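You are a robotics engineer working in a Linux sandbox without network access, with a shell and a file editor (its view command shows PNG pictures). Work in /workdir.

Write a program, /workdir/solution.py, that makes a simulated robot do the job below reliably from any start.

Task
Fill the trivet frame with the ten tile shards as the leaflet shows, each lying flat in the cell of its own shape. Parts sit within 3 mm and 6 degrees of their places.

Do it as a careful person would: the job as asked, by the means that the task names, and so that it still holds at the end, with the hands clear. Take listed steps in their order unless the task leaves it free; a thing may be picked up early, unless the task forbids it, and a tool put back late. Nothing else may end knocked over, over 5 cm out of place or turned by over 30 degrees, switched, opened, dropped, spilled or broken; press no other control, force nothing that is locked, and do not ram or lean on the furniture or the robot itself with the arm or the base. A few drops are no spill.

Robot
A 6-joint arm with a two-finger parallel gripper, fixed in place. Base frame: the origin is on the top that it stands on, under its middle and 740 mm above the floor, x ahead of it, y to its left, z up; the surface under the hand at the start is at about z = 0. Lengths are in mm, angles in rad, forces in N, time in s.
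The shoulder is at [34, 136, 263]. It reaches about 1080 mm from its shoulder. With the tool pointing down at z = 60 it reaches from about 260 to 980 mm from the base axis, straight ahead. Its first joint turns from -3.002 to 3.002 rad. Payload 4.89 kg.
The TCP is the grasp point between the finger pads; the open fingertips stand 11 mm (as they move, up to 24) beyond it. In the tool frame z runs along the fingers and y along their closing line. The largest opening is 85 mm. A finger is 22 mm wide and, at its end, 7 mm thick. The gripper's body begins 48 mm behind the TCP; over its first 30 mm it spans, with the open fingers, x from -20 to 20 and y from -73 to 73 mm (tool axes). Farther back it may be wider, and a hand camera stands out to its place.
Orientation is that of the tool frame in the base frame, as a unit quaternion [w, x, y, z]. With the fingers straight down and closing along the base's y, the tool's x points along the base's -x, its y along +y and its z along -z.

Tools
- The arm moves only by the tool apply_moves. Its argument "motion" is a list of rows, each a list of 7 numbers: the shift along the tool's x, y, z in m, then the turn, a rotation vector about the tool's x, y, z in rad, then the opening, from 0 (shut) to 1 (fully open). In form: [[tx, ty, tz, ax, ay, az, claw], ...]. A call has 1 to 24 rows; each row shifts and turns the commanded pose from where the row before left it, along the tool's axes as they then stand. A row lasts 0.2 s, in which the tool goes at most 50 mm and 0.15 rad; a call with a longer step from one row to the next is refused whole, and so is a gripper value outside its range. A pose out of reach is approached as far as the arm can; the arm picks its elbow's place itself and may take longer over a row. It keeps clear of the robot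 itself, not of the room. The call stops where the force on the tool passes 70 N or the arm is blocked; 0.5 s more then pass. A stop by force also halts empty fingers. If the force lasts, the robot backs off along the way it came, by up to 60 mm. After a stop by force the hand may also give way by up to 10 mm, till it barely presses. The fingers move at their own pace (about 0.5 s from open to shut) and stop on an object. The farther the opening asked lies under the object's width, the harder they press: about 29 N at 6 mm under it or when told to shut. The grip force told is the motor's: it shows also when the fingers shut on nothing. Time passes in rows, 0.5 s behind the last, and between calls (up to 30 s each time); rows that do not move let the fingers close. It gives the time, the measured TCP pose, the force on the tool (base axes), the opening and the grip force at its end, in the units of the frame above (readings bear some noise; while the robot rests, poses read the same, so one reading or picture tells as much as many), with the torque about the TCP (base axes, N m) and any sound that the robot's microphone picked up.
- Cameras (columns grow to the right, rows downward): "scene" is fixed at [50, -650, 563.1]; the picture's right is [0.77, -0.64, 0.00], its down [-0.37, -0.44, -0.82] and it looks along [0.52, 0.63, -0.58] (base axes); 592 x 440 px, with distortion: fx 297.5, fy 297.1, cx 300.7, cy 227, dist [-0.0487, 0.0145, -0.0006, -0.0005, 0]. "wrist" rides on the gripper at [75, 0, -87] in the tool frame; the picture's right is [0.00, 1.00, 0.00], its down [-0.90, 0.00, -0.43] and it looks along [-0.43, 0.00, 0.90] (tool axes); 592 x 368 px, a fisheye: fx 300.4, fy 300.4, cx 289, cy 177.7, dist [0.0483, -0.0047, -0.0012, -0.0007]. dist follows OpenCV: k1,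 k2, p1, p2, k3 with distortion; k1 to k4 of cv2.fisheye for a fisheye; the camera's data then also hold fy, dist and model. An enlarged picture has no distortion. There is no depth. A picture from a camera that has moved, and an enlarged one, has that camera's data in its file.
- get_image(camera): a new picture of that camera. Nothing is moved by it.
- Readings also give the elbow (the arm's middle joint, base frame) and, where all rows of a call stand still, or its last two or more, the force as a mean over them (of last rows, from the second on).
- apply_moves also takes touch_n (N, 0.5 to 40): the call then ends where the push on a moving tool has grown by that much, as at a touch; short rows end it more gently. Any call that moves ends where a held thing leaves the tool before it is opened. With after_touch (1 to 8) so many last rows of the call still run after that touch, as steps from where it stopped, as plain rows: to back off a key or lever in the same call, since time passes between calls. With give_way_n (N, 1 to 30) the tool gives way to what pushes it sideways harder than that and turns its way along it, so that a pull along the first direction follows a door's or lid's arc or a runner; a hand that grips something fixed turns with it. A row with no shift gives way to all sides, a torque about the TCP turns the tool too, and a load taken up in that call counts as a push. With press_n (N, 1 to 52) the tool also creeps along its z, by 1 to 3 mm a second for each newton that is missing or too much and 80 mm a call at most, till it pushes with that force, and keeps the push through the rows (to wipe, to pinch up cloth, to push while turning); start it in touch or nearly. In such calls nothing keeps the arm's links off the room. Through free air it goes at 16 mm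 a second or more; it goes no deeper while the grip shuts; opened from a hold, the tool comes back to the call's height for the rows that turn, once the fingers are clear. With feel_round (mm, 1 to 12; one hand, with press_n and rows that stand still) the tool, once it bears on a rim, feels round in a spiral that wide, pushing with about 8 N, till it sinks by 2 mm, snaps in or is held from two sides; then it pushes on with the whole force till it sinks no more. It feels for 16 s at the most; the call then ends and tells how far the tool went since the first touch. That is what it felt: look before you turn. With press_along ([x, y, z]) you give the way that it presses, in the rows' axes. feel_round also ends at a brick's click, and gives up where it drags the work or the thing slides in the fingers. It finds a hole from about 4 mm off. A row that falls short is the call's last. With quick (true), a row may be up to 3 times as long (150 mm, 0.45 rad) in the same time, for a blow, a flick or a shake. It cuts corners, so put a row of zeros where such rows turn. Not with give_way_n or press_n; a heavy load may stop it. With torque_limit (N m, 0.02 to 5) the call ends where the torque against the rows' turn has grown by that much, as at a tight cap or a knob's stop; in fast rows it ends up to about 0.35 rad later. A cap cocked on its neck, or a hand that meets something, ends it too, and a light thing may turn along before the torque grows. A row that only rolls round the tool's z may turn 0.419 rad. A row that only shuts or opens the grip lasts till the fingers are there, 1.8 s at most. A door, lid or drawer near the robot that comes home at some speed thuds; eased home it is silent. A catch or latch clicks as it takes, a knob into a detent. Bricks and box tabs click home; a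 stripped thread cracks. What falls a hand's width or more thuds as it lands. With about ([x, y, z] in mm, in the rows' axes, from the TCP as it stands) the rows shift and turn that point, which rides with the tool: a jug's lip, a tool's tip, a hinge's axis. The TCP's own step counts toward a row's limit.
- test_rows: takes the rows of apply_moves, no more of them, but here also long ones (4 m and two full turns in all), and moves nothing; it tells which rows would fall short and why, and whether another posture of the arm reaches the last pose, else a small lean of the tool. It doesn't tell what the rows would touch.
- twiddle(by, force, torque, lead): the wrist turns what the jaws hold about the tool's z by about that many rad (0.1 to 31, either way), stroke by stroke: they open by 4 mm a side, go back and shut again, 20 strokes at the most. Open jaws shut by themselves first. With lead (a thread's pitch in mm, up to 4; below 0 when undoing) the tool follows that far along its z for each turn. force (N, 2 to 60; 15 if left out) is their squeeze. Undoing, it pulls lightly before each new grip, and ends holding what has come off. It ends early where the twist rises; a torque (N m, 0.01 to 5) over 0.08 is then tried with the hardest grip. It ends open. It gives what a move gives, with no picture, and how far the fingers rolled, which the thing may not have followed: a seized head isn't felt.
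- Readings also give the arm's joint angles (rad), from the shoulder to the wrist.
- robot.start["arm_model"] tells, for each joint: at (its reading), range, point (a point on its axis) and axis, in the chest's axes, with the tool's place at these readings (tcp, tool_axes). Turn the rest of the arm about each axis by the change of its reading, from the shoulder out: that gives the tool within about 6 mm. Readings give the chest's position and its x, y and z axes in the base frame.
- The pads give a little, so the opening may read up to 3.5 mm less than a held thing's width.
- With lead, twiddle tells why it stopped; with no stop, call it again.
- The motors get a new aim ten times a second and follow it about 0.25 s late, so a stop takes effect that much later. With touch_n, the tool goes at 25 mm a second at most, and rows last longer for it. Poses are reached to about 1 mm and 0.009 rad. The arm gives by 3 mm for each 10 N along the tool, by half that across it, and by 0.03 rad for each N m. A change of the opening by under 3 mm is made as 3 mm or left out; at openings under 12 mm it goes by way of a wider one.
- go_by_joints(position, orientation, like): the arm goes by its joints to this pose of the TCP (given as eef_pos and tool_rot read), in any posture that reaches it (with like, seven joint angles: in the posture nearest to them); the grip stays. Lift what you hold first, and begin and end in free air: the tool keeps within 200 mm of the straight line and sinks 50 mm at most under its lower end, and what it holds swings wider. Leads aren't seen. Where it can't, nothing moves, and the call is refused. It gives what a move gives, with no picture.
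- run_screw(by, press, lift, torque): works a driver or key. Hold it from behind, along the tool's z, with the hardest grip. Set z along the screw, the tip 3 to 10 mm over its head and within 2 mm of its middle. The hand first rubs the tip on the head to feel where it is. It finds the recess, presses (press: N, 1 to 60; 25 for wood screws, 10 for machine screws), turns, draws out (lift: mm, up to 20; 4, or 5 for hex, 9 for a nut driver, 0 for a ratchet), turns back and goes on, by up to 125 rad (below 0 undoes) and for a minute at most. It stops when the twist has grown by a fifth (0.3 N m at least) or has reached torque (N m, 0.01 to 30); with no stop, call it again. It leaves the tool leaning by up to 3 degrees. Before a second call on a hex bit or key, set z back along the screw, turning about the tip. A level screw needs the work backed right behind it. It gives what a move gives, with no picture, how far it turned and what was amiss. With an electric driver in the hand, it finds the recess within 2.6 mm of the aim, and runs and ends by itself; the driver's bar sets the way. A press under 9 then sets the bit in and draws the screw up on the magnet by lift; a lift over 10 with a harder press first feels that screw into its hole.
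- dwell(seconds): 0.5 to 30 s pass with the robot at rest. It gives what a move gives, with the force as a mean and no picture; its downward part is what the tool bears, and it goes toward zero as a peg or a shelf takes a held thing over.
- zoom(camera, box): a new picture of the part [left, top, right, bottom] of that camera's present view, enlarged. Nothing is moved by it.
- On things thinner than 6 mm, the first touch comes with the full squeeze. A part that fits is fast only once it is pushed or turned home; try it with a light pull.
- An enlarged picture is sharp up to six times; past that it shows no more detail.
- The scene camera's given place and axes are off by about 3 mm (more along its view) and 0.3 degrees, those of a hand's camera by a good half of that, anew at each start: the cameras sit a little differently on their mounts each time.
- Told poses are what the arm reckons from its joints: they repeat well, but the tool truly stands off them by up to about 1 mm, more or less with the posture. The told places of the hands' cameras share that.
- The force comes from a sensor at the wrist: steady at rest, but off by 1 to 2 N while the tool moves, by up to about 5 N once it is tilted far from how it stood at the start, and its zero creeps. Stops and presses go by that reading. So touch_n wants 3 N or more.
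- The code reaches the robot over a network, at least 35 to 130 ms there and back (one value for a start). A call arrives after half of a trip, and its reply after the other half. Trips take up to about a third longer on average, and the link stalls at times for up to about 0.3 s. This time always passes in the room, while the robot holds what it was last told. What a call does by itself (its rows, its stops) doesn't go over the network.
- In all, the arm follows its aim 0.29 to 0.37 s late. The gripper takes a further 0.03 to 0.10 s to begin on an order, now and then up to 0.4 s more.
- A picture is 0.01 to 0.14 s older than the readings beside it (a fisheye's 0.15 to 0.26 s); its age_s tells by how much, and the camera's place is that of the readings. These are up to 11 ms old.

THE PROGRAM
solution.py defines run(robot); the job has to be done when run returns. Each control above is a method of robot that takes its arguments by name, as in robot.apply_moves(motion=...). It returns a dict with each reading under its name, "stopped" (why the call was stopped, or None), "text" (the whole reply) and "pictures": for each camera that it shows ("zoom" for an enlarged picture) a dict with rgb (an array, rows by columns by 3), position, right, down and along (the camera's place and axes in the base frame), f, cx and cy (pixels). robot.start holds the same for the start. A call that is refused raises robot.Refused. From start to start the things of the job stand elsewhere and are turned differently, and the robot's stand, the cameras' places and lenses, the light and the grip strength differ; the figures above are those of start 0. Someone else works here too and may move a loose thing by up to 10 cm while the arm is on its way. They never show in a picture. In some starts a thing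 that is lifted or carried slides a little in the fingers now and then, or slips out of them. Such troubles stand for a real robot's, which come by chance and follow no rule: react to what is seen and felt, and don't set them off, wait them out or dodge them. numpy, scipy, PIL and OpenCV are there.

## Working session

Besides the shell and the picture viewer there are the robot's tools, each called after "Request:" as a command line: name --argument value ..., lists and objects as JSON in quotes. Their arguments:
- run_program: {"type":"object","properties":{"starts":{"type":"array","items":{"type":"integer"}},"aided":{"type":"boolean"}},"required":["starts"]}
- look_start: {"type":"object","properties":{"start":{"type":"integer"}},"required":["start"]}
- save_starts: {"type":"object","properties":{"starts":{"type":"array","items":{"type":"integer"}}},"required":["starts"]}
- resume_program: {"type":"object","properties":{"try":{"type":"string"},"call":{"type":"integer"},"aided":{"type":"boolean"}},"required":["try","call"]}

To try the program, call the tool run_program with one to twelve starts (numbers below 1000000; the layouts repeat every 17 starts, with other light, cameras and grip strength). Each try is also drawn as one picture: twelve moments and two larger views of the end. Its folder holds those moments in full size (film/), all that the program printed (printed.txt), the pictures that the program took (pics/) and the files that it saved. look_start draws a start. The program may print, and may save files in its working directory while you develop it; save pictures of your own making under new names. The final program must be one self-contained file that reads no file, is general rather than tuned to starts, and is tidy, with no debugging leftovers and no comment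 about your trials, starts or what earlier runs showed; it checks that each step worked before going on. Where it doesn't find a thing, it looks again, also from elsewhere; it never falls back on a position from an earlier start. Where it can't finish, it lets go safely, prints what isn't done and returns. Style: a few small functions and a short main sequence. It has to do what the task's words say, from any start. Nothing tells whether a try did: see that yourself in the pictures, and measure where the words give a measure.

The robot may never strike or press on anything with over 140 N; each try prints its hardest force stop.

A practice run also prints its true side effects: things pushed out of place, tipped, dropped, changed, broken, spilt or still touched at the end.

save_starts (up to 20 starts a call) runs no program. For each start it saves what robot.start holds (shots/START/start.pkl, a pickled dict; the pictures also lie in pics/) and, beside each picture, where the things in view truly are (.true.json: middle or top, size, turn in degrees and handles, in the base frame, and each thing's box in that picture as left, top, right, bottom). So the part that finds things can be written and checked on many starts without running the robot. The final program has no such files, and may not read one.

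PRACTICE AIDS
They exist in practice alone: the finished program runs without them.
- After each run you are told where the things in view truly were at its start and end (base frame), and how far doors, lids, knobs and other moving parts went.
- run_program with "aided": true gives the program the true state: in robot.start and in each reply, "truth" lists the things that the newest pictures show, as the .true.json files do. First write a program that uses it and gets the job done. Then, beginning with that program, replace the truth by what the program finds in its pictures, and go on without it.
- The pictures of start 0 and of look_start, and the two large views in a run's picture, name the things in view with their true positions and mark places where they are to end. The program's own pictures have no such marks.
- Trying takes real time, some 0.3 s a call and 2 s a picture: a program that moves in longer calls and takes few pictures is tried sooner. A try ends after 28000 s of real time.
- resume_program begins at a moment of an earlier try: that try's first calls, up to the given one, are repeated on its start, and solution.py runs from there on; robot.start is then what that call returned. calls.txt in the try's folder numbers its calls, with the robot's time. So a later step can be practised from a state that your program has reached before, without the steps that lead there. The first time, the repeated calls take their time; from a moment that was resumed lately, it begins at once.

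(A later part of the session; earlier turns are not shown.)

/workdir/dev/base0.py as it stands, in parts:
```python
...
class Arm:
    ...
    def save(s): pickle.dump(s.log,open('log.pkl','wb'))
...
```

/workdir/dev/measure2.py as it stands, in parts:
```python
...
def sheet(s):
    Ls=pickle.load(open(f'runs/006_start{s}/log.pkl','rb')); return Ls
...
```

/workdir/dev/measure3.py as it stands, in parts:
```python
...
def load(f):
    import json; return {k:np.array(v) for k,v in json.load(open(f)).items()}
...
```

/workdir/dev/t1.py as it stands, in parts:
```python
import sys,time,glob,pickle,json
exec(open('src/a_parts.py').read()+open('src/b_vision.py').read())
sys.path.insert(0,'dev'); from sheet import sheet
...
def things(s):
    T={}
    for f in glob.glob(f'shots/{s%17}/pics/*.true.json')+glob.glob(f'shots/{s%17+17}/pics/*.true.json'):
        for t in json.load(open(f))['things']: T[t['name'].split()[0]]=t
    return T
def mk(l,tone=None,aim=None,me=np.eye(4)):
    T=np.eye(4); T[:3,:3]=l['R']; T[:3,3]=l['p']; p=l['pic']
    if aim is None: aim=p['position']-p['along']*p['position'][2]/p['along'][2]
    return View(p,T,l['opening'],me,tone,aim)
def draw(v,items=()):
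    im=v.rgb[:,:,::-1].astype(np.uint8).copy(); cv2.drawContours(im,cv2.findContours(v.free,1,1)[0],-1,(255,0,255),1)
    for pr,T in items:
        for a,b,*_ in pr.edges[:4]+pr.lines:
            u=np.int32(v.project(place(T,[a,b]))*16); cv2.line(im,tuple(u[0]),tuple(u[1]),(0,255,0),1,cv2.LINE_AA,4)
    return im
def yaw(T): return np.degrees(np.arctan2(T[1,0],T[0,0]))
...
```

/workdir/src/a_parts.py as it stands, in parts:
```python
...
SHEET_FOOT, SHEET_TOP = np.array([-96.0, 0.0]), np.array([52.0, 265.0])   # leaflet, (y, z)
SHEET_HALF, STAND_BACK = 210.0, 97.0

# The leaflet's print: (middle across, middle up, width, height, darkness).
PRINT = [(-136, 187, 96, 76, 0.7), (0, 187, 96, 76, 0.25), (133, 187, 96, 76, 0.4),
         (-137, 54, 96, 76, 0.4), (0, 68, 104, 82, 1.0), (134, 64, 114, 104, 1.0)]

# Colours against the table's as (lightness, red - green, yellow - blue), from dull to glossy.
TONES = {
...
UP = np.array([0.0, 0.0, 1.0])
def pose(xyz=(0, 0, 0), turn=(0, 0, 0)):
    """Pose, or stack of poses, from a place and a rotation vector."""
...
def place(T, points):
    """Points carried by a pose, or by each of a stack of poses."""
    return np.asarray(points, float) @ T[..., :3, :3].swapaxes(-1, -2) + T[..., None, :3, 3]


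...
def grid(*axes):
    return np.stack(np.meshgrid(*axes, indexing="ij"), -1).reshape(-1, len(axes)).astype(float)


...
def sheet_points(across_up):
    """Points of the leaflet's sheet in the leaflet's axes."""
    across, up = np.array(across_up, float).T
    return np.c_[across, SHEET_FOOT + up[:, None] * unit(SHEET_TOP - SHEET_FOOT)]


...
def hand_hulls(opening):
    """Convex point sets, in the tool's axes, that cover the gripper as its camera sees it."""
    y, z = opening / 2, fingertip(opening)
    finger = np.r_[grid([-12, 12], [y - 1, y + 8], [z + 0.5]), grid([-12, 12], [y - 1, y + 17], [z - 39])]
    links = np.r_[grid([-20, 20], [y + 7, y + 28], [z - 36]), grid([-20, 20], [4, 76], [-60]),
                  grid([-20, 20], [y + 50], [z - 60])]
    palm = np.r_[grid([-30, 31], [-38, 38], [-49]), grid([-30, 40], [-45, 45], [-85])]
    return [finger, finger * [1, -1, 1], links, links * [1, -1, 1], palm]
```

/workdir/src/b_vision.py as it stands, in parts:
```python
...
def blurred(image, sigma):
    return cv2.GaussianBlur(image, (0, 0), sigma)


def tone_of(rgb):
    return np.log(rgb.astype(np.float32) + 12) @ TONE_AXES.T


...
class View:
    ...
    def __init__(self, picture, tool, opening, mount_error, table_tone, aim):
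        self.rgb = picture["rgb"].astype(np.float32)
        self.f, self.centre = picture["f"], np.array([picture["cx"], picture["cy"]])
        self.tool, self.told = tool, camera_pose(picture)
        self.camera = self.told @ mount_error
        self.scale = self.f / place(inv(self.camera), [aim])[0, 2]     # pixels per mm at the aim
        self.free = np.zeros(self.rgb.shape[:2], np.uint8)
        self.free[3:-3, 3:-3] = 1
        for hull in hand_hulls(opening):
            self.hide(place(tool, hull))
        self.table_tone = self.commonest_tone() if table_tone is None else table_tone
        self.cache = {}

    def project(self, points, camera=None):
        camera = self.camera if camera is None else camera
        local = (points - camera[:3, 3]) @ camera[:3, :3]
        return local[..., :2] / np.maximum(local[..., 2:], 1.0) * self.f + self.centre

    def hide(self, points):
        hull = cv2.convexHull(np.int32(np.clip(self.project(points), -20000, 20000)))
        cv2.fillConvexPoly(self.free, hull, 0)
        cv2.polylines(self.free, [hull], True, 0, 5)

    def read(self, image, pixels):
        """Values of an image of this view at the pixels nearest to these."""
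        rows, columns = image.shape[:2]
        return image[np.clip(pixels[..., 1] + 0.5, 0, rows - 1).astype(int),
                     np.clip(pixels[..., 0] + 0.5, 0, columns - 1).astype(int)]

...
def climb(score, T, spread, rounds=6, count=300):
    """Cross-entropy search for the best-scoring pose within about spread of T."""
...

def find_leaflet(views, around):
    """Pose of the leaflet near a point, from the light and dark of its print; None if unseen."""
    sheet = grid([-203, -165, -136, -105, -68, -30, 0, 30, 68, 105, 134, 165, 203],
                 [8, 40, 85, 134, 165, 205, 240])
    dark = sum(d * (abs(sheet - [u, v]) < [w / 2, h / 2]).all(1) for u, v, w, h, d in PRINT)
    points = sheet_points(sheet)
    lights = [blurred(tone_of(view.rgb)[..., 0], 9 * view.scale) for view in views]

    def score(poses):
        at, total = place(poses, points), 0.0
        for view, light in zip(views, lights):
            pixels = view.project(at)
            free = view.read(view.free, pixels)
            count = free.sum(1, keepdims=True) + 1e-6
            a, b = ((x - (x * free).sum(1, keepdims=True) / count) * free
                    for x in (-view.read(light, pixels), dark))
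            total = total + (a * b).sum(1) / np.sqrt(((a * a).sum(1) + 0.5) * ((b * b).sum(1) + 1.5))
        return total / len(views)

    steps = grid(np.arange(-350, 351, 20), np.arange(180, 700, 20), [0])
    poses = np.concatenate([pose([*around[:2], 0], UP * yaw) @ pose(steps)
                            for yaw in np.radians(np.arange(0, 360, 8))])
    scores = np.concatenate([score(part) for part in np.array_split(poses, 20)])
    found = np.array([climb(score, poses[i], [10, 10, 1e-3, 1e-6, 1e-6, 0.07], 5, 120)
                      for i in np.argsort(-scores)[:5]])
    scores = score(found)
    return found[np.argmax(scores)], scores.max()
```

View /workdir/start0/pics/000_scene.png

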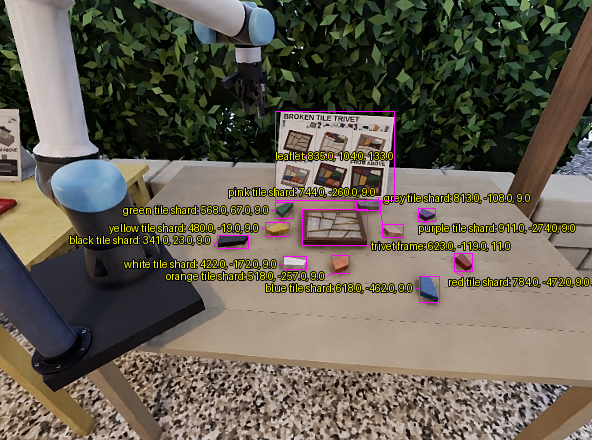

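View /workdir/view/a.png

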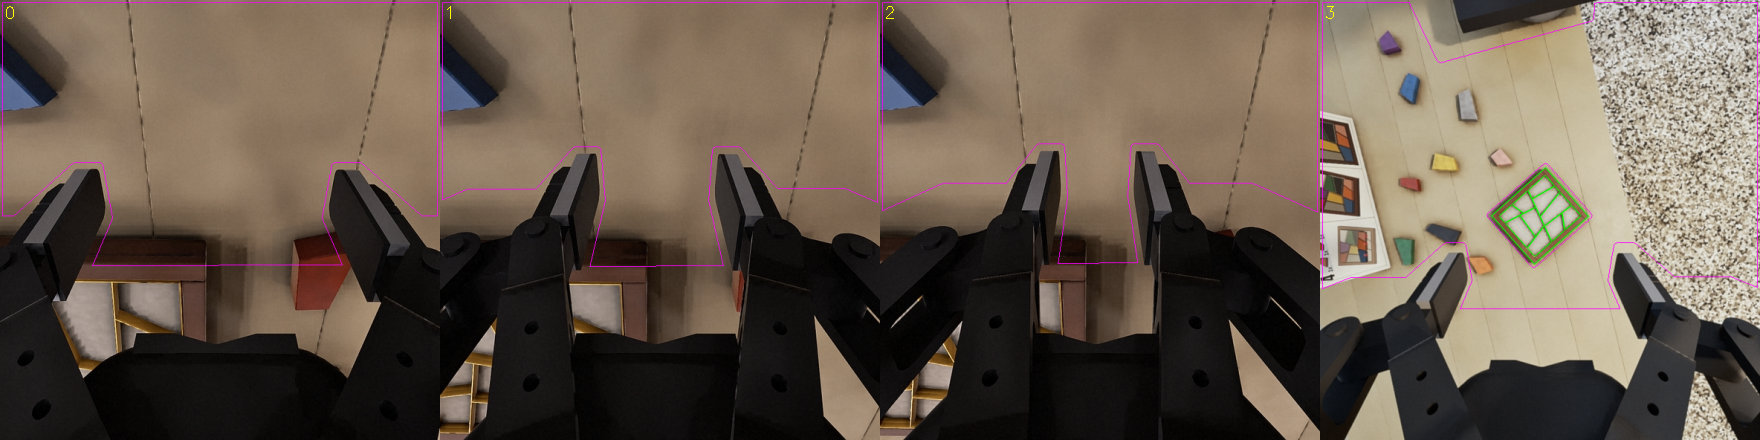

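```bash
cd /workdir && python3 -c "
import json,glob,pickle
import numpy as np
for f in glob.glob('shots/6/pics/*.true.json'):
    d=json.load(open(f)); print(f,list(d.keys()))
    for t in d['things']: print({k:v for k,v in t.items() if k!='box'})
s=pickle.load(open('shots/6/start.pkl','rb')); print(s.keys()); print(s['arm_model'])
"
```

```text
shots/6/pics/000_wrist.true.json ['time_s', 'things']
{'name': 'trivet frame', 'centre': [525.0, -307.0, 11.0], 'size': [192.0, 172.0, 22.0], 'yaw': -178.0, 'tilt': 0, 'foot_top_z': [0.0, 22.0]}
{'name': 'red tile shard', 'centre': [323.0, -359.0, 9.0], 'size': [49.0, 33.0, 17.0], 'yaw': 34.0, 'tilt': 0, 'foot_top_z': [0.0, 17.0]}
{'name': 'purple tile shard', 'centre': [309.0, -268.0, 9.0], 'size': [52.0, 42.0, 17.0], 'yaw': -56.0, 'tilt': 0, 'foot_top_z': [0.0, 17.0]}
{'name': 'white tile shard', 'centre': [711.0, -90.0, 9.0], 'size': [63.0, 33.0, 17.0], 'yaw': 69.0, 'tilt': 0, 'foot_top_z': [0.0, 17.0]}
{'name': 'green tile shard', 'centre': [863.0, -490.0, 9.0], 'size': [78.0, 44.0, 17.0], 'yaw': 117.0, 'tilt': 0, 'foot_top_z': [0.0, 17.0]}
{'name': 'grey tile shard', 'centre': [157.0, -343.0, 9.0], 'size': [39.0, 84.0, 17.0], 'yaw': 22.0, 'tilt': 0, 'foot_top_z': [0.0, 17.0]}
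{'name': 'yellow tile shard', 'centre': [734.0, -336.0, 9.0], 'size': [48.0, 66.0, 17.0], 'yaw': 176.0, 'tilt': 0, 'foot_top_z': [0.0, 17.0]}
{'name': 'black tile shard', 'centre': [502.0, -511.0, 9.0], 'size': [86.0, 42.0, 17.0], 'yaw': 138.0, 'tilt': 0, 'foot_top_z': [0.0, 17.0]}
{'name': 'blue tile shard', 'centre': [292.0, -505.0, 9.0], 'size': [68.0, 40.0, 17.0], 'yaw': 150.0, 'tilt': 0, 'foot_top_z': [0.0, 17.0]}
{'name': 'orange tile shard', 'centre': [932.0, -333.0, 9.0], 'size': [66.0, 39.0, 17.0], 'yaw': 119.0, 'tilt': 0, 'foot_top_z': [0.0, 17.0]}
{'name': 'pink tile shard', 'centre': [386.0, -260.0, 9.0], 'size': [52.0, 36.0, 17.0], 'yaw': -94.0, 'tilt': 0, 'foot_top_z': [0.0, 17.0]}
shots/6/pics/000_scene.true.json ['time_s', 'things']
{'name': 'trivet frame', 'centre': [525.0, -307.0, 11.0], 'size': [192.0, 172.0, 22.0], 'yaw': -178.0, 'tilt': 0, 'foot_top_z': [0.0, 22.0]}
{'name': 'red tile shard', 'centre': [323.0, -359.0, 9.0], 'size': [49.0, 33.0, 17.0], 'yaw': 34.0, 'tilt': 0, 'foot_top_z': [0.0, 17.0]}
{'name': 'purple tile shard', 'centre': [309.0, -268.0, 9.0], 'size': [52.0, 42.0, 17.0], 'yaw': -56.0, 'tilt': 0, 'foot_top_z': [0.0, 17.0]}
{'name': 'white tile shard', 'centre': [711.0, -90.0, 9.0], 'size': [63.0, 33.0, 17.0], 'yaw': 69.0, 'tilt': 0, 'foot_top_z': [0.0, 17.0]}
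{'name': 'green tile shard', 'centre': [863.0, -490.0, 9.0], 'size': [78.0, 44.0, 17.0], 'yaw': 117.0, 'tilt': 0, 'foot_top_z': [0.0, 17.0]}
{'name': 'grey tile shard', 'centre': [157.0, -343.0, 9.0], 'size': [39.0, 84.0, 17.0], 'yaw': 22.0, 'tilt': 0, 'foot_top_z': [0.0, 17.0]}
{'name': 'yellow tile shard', 'centre': [734.0, -336.0, 9.0], 'size': [48.0, 66.0, 17.0], 'yaw': 176.0, 'tilt': 0, 'foot_top_z': [0.0, 17.0]}
{'name': 'black tile shard', 'centre': [502.0, -511.0, 9.0], 'size': [86.0, 42.0, 17.0], 'yaw': 138.0, 'tilt': 0, 'foot_top_z': [0.0, 17.0]}
{'name': 'blue tile shard', 'centre': [292.0, -505.0, 9.0], 'size': [68.0, 40.0, 17.0], 'yaw': 150.0, 'tilt': 0, 'foot_top_z': [0.0, 17.0]}
{'name': 'orange tile shard', 'centre': [932.0, -333.0, 9.0], 'size': [66.0, 39.0, 17.0], 'yaw': 119.0, 'tilt': 0, 'foot_top_z': [0.0, 17.0]}
{'name': 'pink tile shard', 'centre': [386.0, -260.0, 9.0], 'size': [52.0, 36.0, 17.0], 'yaw': -94.0, 'tilt': 0, 'foot_top_z': [0.0, 17.0]}
dict_keys(['stopped', 'text', 'clock', 'eef_pos', 'tool_rot', 'contact_force', 'torque', 'opening', 'grasp_force', 'joint angles', 'elbow', 'chest position', 'chest axes', 'pictures', 'arm_model'])
{'at': [-0.39532, -0.10786, 0.0, 2.1581, 2.04779, 1.56975, -0.3941], 'range': [[-2.96706, 2.96706], [-1.65806, 1.95477], [0.0, 0.0], [0.03491, 2.86234], [-1.15192, 4.76475], [-2.96706, 2.96706], [-3.05433, 3.05433]], 'point': [[60.0, 0.0, 0.0], [113.1, 127.4, 0.0], [113.1, 127.4, 0.0], [20.5, 24.1, 422.6], [341.5, -109.9, 241.7], [390.4, 7.3, 241.7], [482.5, -31.0, 141.5]], 'axis': [[0.0, 0.0, 1.0], [0.3851, 0.9229, 0.0], [0.0, 0.0, 0.0], [0.3851, 0.9229, 0.0], [-0.3851, -0.9229, 0.0], [-0.9229, 0.3851, 0.0025], [-0.0018, 0.002, -1.0]], 'slides': [False, False, False, False, False, False, False], 'tcp': [482.2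, -30.7, -0.6], 'tool_axes': [[-1.0, 0.0012, 0.0018], [0.0012, 1.0, 0.002], [-0.0018, 0.002, -1.0]]}
```

```bash
cd /workdir && ls runs/004_start2 runs/004_start2/film runs/004_start2/pics | head -60; python3 -c "
import json,glob,pickle
import numpy as np
for s in range(0,17):
    st=pickle.load(open(f'shots/{s}/start.pkl','rb'))
    T={}
    L=[]
    for k in (s,s+17):
      for f in glob.glob(f'shots/{k}/pics/*.true.json'):
        for t in json.load(open(f))['things']:
            n=t['name'].split()[0]; T[n]=t
            if n=='leaflet' and (t['centre'],t['yaw']) not in L: L.append((t['centre'],t['yaw']))
    print(s,st['chest position'],st['arm_model']['point'][0],st['eef_pos'],'frame',T['trivet']['centre'],T['trivet']['yaw'],L)
print({k:(v if k!='rgb' else v.shape) for k,v in st['pictures']['wrist'].items()})
"
```

```text
runs/004_start2:
calls.txt
film
film.png
log.pkl
pics
printed.txt
solution.py

runs/004_start2/film:
00_0s.png
01_11s.png
02_27s.png
03_39s.png
04_55s.png
05_66s.png
06_83s.png
07_95s.png
08_114s.png
09_129s.png
10_153s.png
11_166s.png

runs/004_start2/pics:
000_scene.json
000_scene.png
000_wrist.json
000_wrist.png
040_zoom.json
040_zoom.png
042_zoom.json
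042_zoom.png
045_zoom.json
045_zoom.png
047_zoom.json
047_zoom.png
049_zoom.json
049_zoom.png
050_zoom.json
050_zoom.png
053_zoom.json
053_zoom.png
054_zoom.json
054_zoom.png
055_zoom.json
055_zoom.png
059_zoom.json
059_zoom.png
074_zoom.json
074_zoom.png
089_zoom.json
089_zoom.png
103_zoom.json
103_zoom.png
117_zoom.json
117_zoom.png
131_zoom.json
131_zoom.png
0 [0.1, 0.0, 263.0] [60.0, 0.0, 0.0] [581.3, 236.1, 303.8] frame [623.0, -119.0, 11.0] -41.0 [([835.0, 104.0, 133.0], -50.0)]
1 [0.2, 0.1, 263.0] [60.0, 0.0, 0.0] [129.7, -447.7, 257.9] frame [380.0, -477.0, 11.0] -180.0 [([611.0, -505.0, 133.0], -86.0)]
2 [-0.1, 0.1, 263.0] [60.0, 0.0, 0.0] [443.2, -51.5, 259.9] frame [464.0, -293.0, 11.0] 179.0 [([501.0, -653.0, 133.0], -179.0)]
3 [-0.0, 0.0, 262.9] [60.0, 0.0, 0.0] [362.2, -378.8, 255.5] frame [415.0, -260.0, 11.0] -176.0 [([454.0, -626.0, 133.0], -179.0)]
4 [-0.0, 0.2, 263.0] [60.0, 0.0, 0.0] [368.3, -432.3, 242.2] frame [530.0, -220.0, 11.0] 180.0 [([481.0, -561.0, 133.0], -175.0)]
5 [-0.0, -0.2, 262.8] [60.0, 0.0, 0.0] [434.7, -386.6, 334.6] frame [453.0, -200.0, 11.0] -177.0 [([366.0, -566.0, 133.0], 179.0)]
6 [-0.1, -0.1, 263.0] [60.0, 0.0, 0.0] [482.1, -30.7, 262.5] frame [525.0, -307.0, 11.0] -178.0 [([530.0, -684.0, 133.0], -180.0)]
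7 [0.0, -0.0, 262.8] [60.0, 0.0, 0.0] [378.9, -310.9, 315.7] frame [654.0, -226.0, 11.0] -76.0 [([539.0, -566.0, 133.0], -179.0)]
8 [-0.2, 0.0, 263.0] [60.0, 0.0, 0.0] [351.5, -492.8, 309.9] frame [355.0, -585.0, 11.0] -6.0 [([680.0, -509.0, 133.0], -91.0)]
9 [0.2, 0.1, 262.9] [60.0, 0.0, 0.0] [429.2, -249.7, 273.0] frame [623.0, -140.0, 11.0] 118.0 []
10 [0.2, -0.1, 262.9] [60.0, 0.0, 0.0] [395.9, -232.5, 264.2] frame [513.0, -331.0, 11.0] 177.0 []
11 [0.1, 0.1, 263.0] [60.0, 0.0, 0.0] [331.3, -514.0, 292.3] frame [356.0, -270.0, 11.0] 176.0 [([334.0, -630.0, 133.0], -180.0)]
12 [0.0, -0.3, 263.0] [60.0, 0.0, 0.0] [454.0, -261.2, 330.2] frame [378.0, -580.0, 11.0] 108.0 []
13 [0.0, 0.1, 263.0] [60.0, 0.0, 0.0] [441.8, -469.0, 327.4] frame [576.0, -257.0, 11.0] 179.0 [([569.0, -576.0, 133.0], -179.0)]
14 [-0.1, 0.1, 263.2] [60.0, 0.0, 0.0] [540.2, -85.0, 324.7] frame [363.0, -530.0, 11.0] -91.0 [([14.0, -588.0, 133.0], 90.0)]
15 [0.0, 0.0, 263.1] [60.0, 0.0, 0.0] [437.3, -427.6, 285.3] frame [572.0, -275.0, 11.0] -178.0 [([574.0, -627.0, 133.0], -177.0)]
16 [0.2, 0.3, 263.1] [60.0, 0.0, 0.0] [444.4, 14.9, 283.2] frame [462.0, 61.0, 11.0] -134.0 [([717.0, -179.0, 133.0], -135.0)]
{'position': array([370.3,  14.5, 370.9]), 'right': array([-0.002 ,  1.    ,  0.0019]), 'down': array([0.9026, 0.001 , 0.4305]), 'along': array([ 0.4305,  0.0025, -0.9026]), 'f': 300.4, 'cx': 289.0, 'cy': 177.7, 'fy': 300.4, 'dist': array([ 0.0483, -0.0047, -0.0012, -0.0007]), 'model': 'fisheye', 'age_s': 0.171, 'rgb': (368, 592, 3)}
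```

View /workdir/runs/004_start2/film.png

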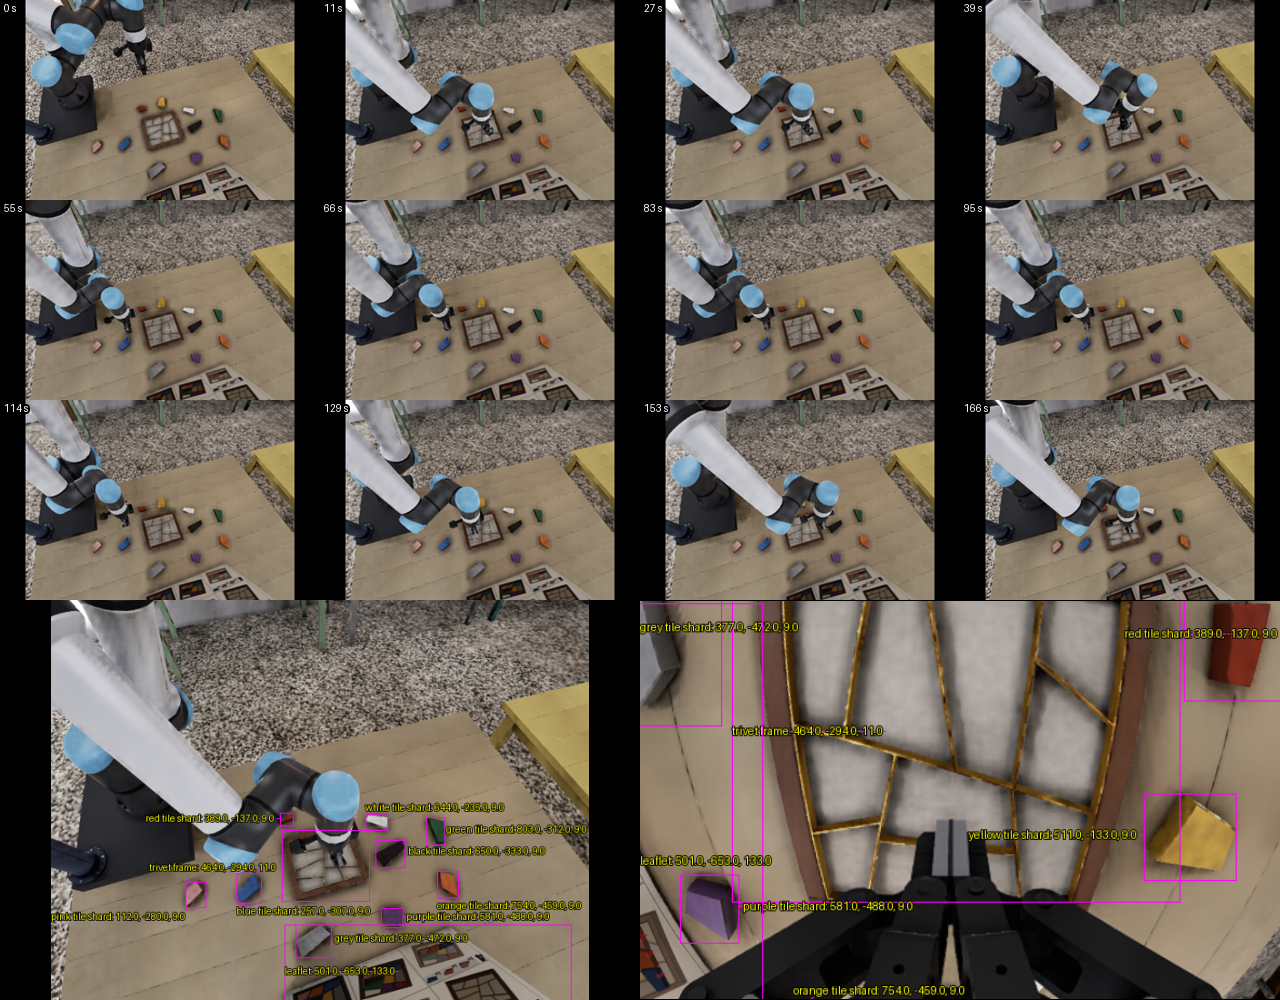

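```bash
cd /workdir && cat > /tmp/l.py <<'E'
exec(open('dev/t1.py').read().split("if __name__")[0])
ims=[]
for s in (6,9,10,12,14,21,30):
    L=pickle.load(open(f'runs/006_start{s}/log.pkl','rb'))[1:]; T=things(s)
    v0=mk(L[0]); V=[v0]+[mk(l,v0.table_tone) for l in L[1:]]
    lf,ls=find_leaflet(V,np.array(T['trivet']['centre']))
    print(s,lf[:2,3],yaw(lf),ls,T.get('leaflet'),[ (t['centre'],t['yaw']) for l in L for t in (l['truth'] or {'things':[]} if isinstance(l['truth'],dict) else l['truth'] or []) if 'leaf' in t['name']][:2])
    best=None
    for v in V:
        u=v.project(place(lf,sheet_points([(-210,0),(210,0),(210,300),(-210,300)])))
        im=draw(v); cv2.polylines(im,[np.int32(u)],True,(0,0,255),2)
        sc=v.read(v.free,v.project(place(lf,sheet_points(grid(np.arange(-200,200,20),np.arange(0,300,20)))))).sum()
        if best is None or sc>best[0]: best=(sc,im)
    ims.append(best[1])
sheet(ims,'view/a.png',4,440)
E
python3 /tmp/l.py
```

```text
6 [  40.47 -149.41] 70.92851223385621 0.625622323792078 {'name': 'leaflet', 'centre': [530.0, -684.0, 133.0], 'size': [420.0, 193.0, 265.0], 'yaw': -180.0, 'tilt': 0, 'foot_top_z': [0.0, 265.0], 'box': [208, 109, 310, 183]} []
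9 [ 39.34 -88.6 ] 91.50793362702548 0.6401718969875251 None []
10 [  37.99 -140.3 ] 67.62353996974366 0.6001634933020826 None []
12 [  22.12 -594.77] 90.0492742180178 0.6725666944537992 None []
14 [-36.16 -93.87] -1.3960835558802336 0.6525255384384862 {'name': 'leaflet', 'centre': [14.0, -588.0, 133.0], 'size': [420.0, 193.0, 265.0], 'yaw': 90.0, 'tilt': 0, 'foot_top_z': [0.0, 265.0], 'box': [60, 295, 326, 458]} []
21 [ 43.85 -50.64] 92.97432915510839 0.653736626880138 {'name': 'leaflet', 'centre': [481.0, -561.0, 133.0], 'size': [420.0, 193.0, 265.0], 'yaw': -175.0, 'tilt': 0, 'foot_top_z': [0.0, 265.0], 'box': [433, 134, 590, 244]} []
30 [  23.71 -136.77] 56.019297295500365 0.6259293368591693 {'name': 'leaflet', 'centre': [569.0, -576.0, 133.0], 'size': [420.0, 193.0, 265.0], 'yaw': -179.0, 'tilt': 0, 'foot_top_z': [0.0, 265.0], 'box': [270, 169, 369, 362]} []
```

View /workdir/view/a.png

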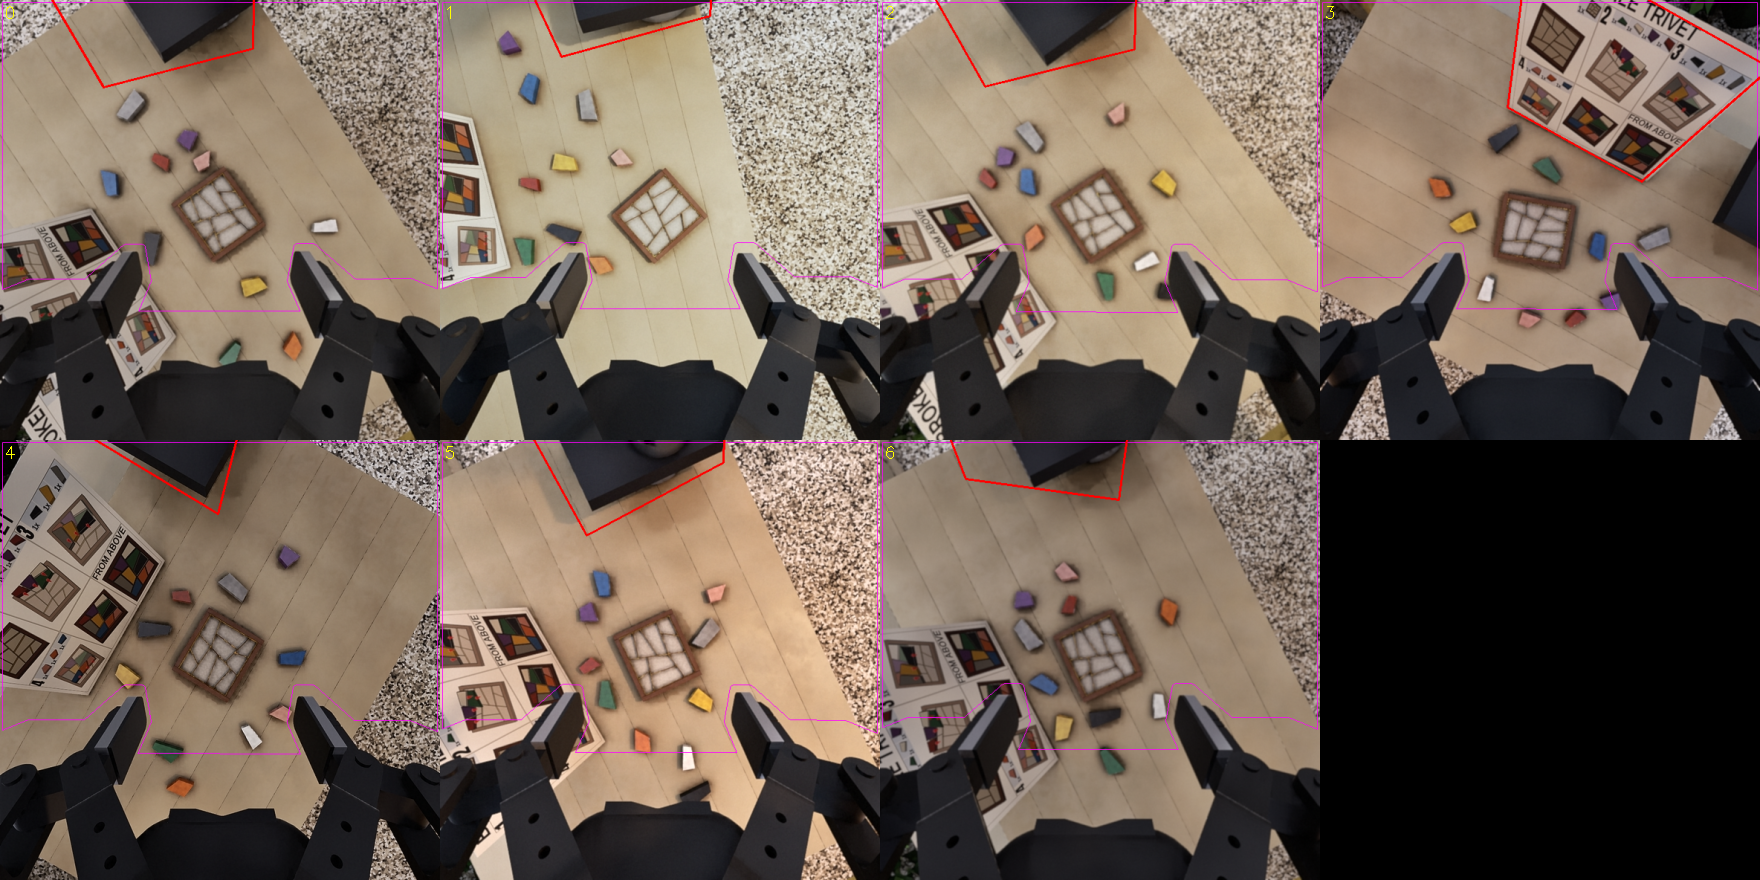

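```bash
cd /workdir && cat > /tmp/l.py <<'E'
exec(open('dev/t1.py').read().split("if __name__")[0])
L=[l for l in pickle.load(open('runs/004_start2/log.pkl','rb')) if l['tag']=='fingers']
v=mk(L[0]); M=inv(v.tool)@v.camera
for px in [(133,333),(215,342),(298,333),(85,375),(105,352),(345,375),(25,245),(0,262)]:
    u=np.array(px)*592/440; d=M[:3,:3]@np.r_[(u-v.centre)/v.f,1]
    print(px,[np.round(M[:3,3]+d*(z-M[2,3])/d[2],1) for z in (-48,-55)])
# leaflet template
acc=[]
G=grid(np.arange(301,0,-2.),np.arange(-209,210,2.))[:,::-1]
for f in sorted(glob.glob('runs/006_*/log.pkl')):
    s=int(f.split('start')[1].split('/')[0]); T=things(s)
    if 'leaflet' not in T: continue
    lf=pose([*T['leaflet']['centre'][:2],0],UP*np.radians(T['leaflet']['yaw']))
    for l in pickle.load(open(f,'rb'))[1:]:
        v=mk(l); u=v.project(place(lf,sheet_points(G))); fr=v.read(v.free,u)>0
        if fr.mean()<.5: continue
        t=v.read(tone_of(v.rgb)[...,0],u); t=t-np.percentile(t[fr],90); t[~fr]=np.nan; acc.append(t.reshape(151,210))
print(len(acc))
m=np.nanmedian(acc,0); print(np.isnan(m).mean()); m=np.nan_to_num(m)
np.save('/tmp/m.npy',m)
sheet([np.dstack([np.uint8(np.clip(np.exp(np.nan_to_num(a))*230,0,255))]*3) for a in [m]+acc[:7]],'view/a.png',4,420)
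E
python3 /tmp/l.py
```

```text
(133, 333) [array([ 12.6, -16.1, -48. ]), array([ 23.8, -13.2, -55. ])]
(215, 342) [array([  9.8,  -0.4, -48. ]), array([ 21.4,  -0.3, -55. ])]
(298, 333) [array([ 12.5,  15.4, -48. ]), array([ 23.7,  12.7, -55. ])]
(85, 375) [array([ -1.4, -27.7, -48. ]), array([ 12.3, -22.7, -55. ])]
(105, 352) [array([  6.6, -22.3, -48. ]), array([ 18.8, -18.3, -55. ])]
(345, 375) [array([ -1.5,  26.7, -48. ]), array([ 12.2,  22. , -55. ])]
(25, 245) [array([ 35.2, -31. , -48. ]), array([ 42.4, -25.4, -55. ])]
(0, 262) [array([ 31.4, -36.1, -48. ]), array([ 39.2, -29.7, -55. ])]
11
0.0
```

View /workdir/view/a.png

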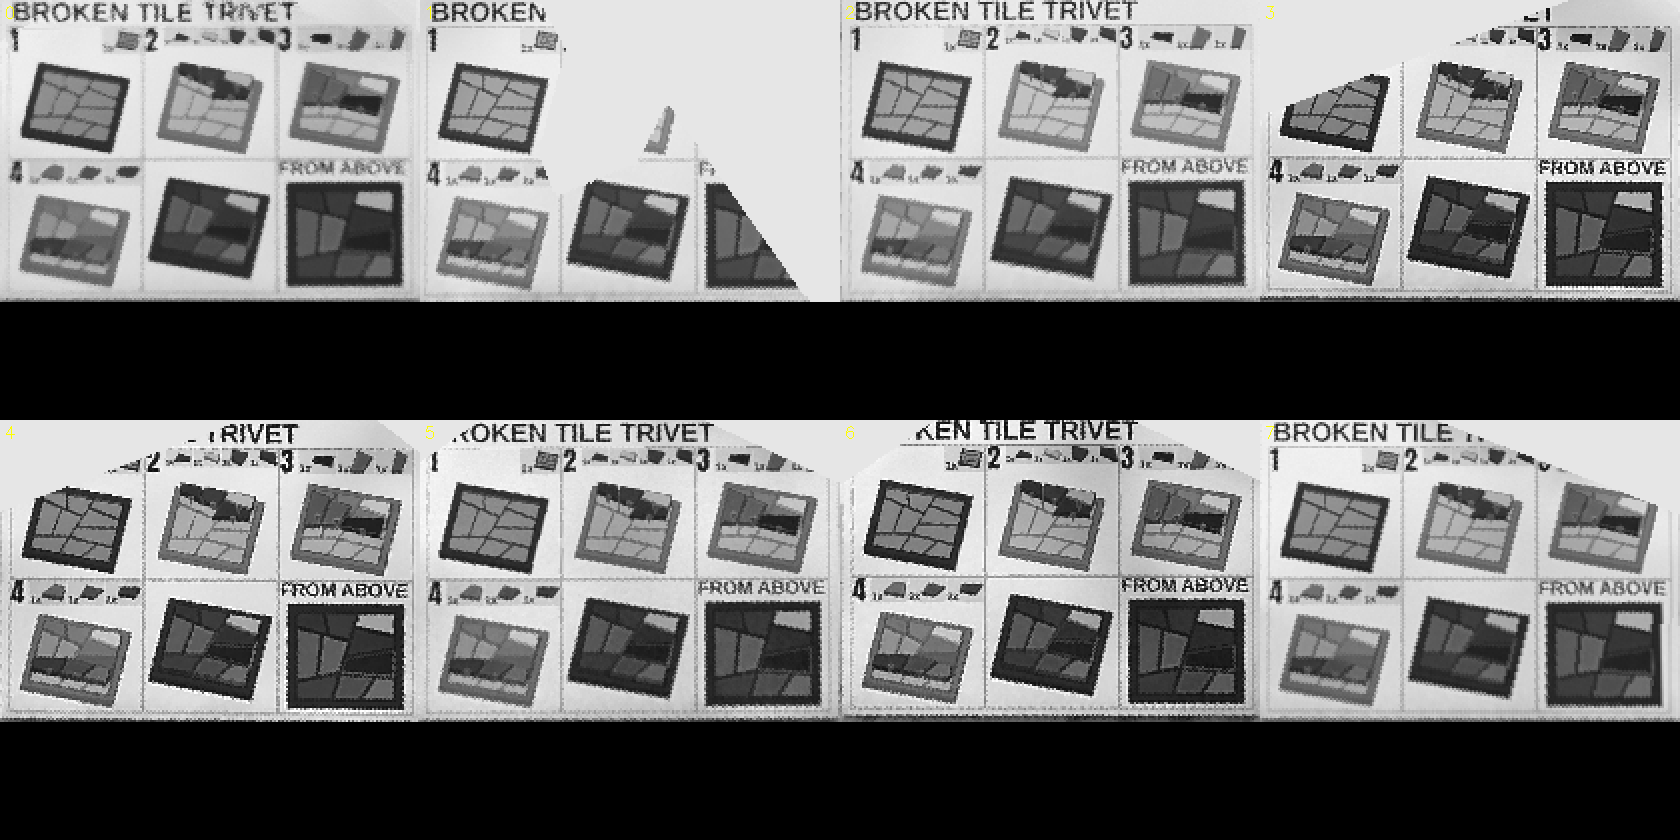

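```bash
cd /workdir && python3 - <<'E'
import numpy as np,cv2,re
m=np.load('/tmp/m.npy')[1:]
t=cv2.resize(cv2.GaussianBlur(m.astype(np.float32),(0,0),2),(21,15),interpolation=cv2.INTER_AREA)
d=np.clip(np.round(-t/(-t).max()*9),0,9).astype(int)
rows=[''.join(map(str,r)) for r in d]
print('\n'.join(rows), (-t).max())
s=open('src/a_parts.py').read()
a=s.index("# The leaflet's print"); b=s.index("# Colours against")
txt='# Darkness of the leaflet\'s print in squares of 20 mm, row by row from its top.\nPRINT = """\n'+'\n'.join(' '.join(rows[i:i+3]) for i in range(0,15,3))+'\n""".split()\n\n'
s=s[:a]+txt+s[b:]
s=s.replace("palm = np.r_[grid([-30, 31], [-38, 38], [-49]), grid([-30, 40], [-45, 45], [-85])]","palm = np.r_[grid([-30, 14], [-32, 32], [-48]), grid([-30, 40], [-40, 40], [-80])]")
s=s.replace("SHEET_HALF, STAND_BACK = 210.0, 97.0\n","SHEET_HALF, STAND_BACK = 210.0, 97.0\nPLATE = ([-122, 148], [-215, 130], [63, 100])   # under the robot, with a pole on it\nPOLE = (-90, -179)\n")
open('src/a_parts.py','w').write(s)
s=open('src/b_vision.py').read()
a=s.index("def find_leaflet")
s=s[:a]+'''def find_leaflet(views, around):
    """Pose of the leaflet that faces a point, from the light and dark of its print, or None."""
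    dark = np.float32([list(row) for row in PRINT])
    dark = (dark - blurred(dark, 2.5)).ravel()
    points = sheet_points(grid(np.arange(290, 0, -20), np.arange(-200, 201, 20))[:, ::-1])
    lights = [tone_of(view.rgb)[..., 0] for view in views]
    shades = [blurred(light, 60 * view.scale) - blurred(light, 9 * view.scale)
              for view, light in zip(views, lights)]

    def score(poses, every=1):
        at, printed, sums = place(poses, points[::every]), dark[::every], np.zeros((3, len(poses)))
        for view, shade in zip(views, shades):
            pixels = view.project(at)
            free, seen = view.read(view.free, pixels), view.read(shade, pixels)
            sums += [(free * product).mean(1) for product in (seen * printed, seen ** 2, printed ** 2)]
        return sums[0] / np.sqrt((sums[1] + 0.04) * (sums[2] + 1.0))

    steps = grid(np.arange(-300, 301, 20), np.arange(180, 620, 20), [0])
    poses = np.concatenate([pose([*around[:2], 0], UP * yaw) @ pose(steps)
                            for yaw in np.radians(np.arange(0, 360, 8))])
    scores = np.concatenate([score(part, 4) for part in np.array_split(poses, 20)])
    found = np.array([climb(score, poses[i], [10, 10, 1e-3, 1e-6, 1e-6, 0.07], 5, 120)
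                      for i in np.argsort(-scores)[:8]])
    scores = score(found)
    return found[np.argmax(scores)], scores
'''
s=s.replace("""            self.hide(place(tool, hull))
""","""            self.hide(place(tool, hull))
        self.hide(grid(*PLATE))
""")
s=s.replace('''    def hide(self, points):
        hull = cv2.convexHull(np.int32(np.clip(self.project(points), -20000, 20000)))
''','''    def hide(self, points):
        """Mask the convex hull of these points."""
        points = np.concatenate([points * t + points[:, None] * (1 - t) for t in (0.1, 0.3, 0.5)], 1)
        points = points[(points - self.camera[:3, 3]) @ self.camera[:3, 2] > 5]
        if len(points) < 3:
            return
        hull = cv2.convexHull(np.int32(np.clip(self.project(points), -20000, 20000)))
''').replace("for t in (0.1, 0.3, 0.5)], 1)","for t in (0.15, 0.3, 0.5)], 1)")
open('src/b_vision.py','w').write(s)
E
cat > /tmp/l.py <<'E'
exec(open('dev/t1.py').read().split("if __name__")[0])
ims=[draw(mk(l)) for l in pickle.load(open('runs/004_start2/log.pkl','rb')) if l['tag']=='fingers'][:5:2]
for f in sorted(glob.glob('runs/006_*/log.pkl')):
    s=int(f.split('start')[1].split('/')[0]); T=things(s); t0=time.time()
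    L=pickle.load(open(f,'rb'))[1:]
    v0=mk(L[0]); V=[v0]+[mk(l,v0.table_tone) for l in L[1:]]
    lf,ls=find_leaflet(V,np.array(T['trivet']['centre'])); tl=T.get('leaflet',dict(centre=[0,0],yaw=0))
    l2,ls2=find_leaflet(V,np.array(T['trivet']['centre'])*2.3-lf[:3,3]*1.3)
    print(s,lf[:2,3]-tl['centre'][:2],round((yaw(lf)-tl['yaw']+180)%360-180,1),ls,ls2.max(),time.time()-t0)
ims.append(draw(V[0]))
sheet(ims,'view/a.png',4,440)
E
python3 /tmp/l.py
```

```text
132222122122222000000
100001221112232222221
000001110101011112111
014432101552100332110
033334202246411456430
043334102222201334630
055545013322202332210
011233000112101112210
212131301100002222221
111100006763225887562
023321116567535778772
034344127679825558992
045554148876615667882
023333012346406777662
111122111111112333332 1.6780969
1 [-2.18 -1.45] -0.4 [0.75 0.75 0.75 0.75 0.45 0.75 0.3  0.58] 0.7476774571043453 1.6401293277740479
10 [ 464.28 -678.82] 177.8 [0.73 0.73 0.73 0.57 0.73 0.73 0.73 0.73] 0.34145362436883914 1.5676236152648926
12 [  23.94 -589.07] 91.3 [0.8  0.8  0.8  0.8  0.55 0.8  0.55 0.8 ] 0.3007815854326987 1.5804550647735596
14 [0.99 2.08] -0.9 [0.79 0.79 0.79 0.79 0.79 0.53 0.53 0.79] 0.24213238474507823 1.5321550369262695
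16 [-1.38  0.77] -0.4 [0.74 0.74 0.74 0.74 0.74 0.61 0.74 0.74] 0.2848403239482799 1.6594161987304688
2 [-4.75 -0.68] -0.6 [0.7  0.7  0.7  0.7  0.7  0.48 0.7  0.48] 0.31944076081867867 1.6483662128448486
21 [-2.96  0.23] -0.4 [0.76 0.76 0.5  0.76 0.76 0.76 0.76 0.5 ] 0.3296334356412688 1.7752773761749268
25 [-2.1   0.93] 0.3 [0.74 0.74 0.74 0.49 0.74 0.49 0.49 0.74] 0.3309919296200169 1.7613294124603271
28 [-1.61  2.43] -0.3 [0.74 0.74 0.74 0.74 0.74 0.74 0.74 0.48] 0.34400900310002275 1.588972568511963
30 [-2.14 -1.06] -0.6 [0.74 0.74 0.74 0.74 0.5  0.5  0.69 0.73] 0.2772373146649273 1.785452127456665
6 [-2.77  1.87] -0.4 [0.73 0.73 0.73 0.73 0.73 0.73 0.49 0.49] 0.23033359024470446 1.894383192062378
9 [ 451.3  -665.74] 178.3 [0.63 0.63 0.63 0.61 0.29 0.63 0.63 0.63] 0.1577152790453553 1.7878999710083008
```

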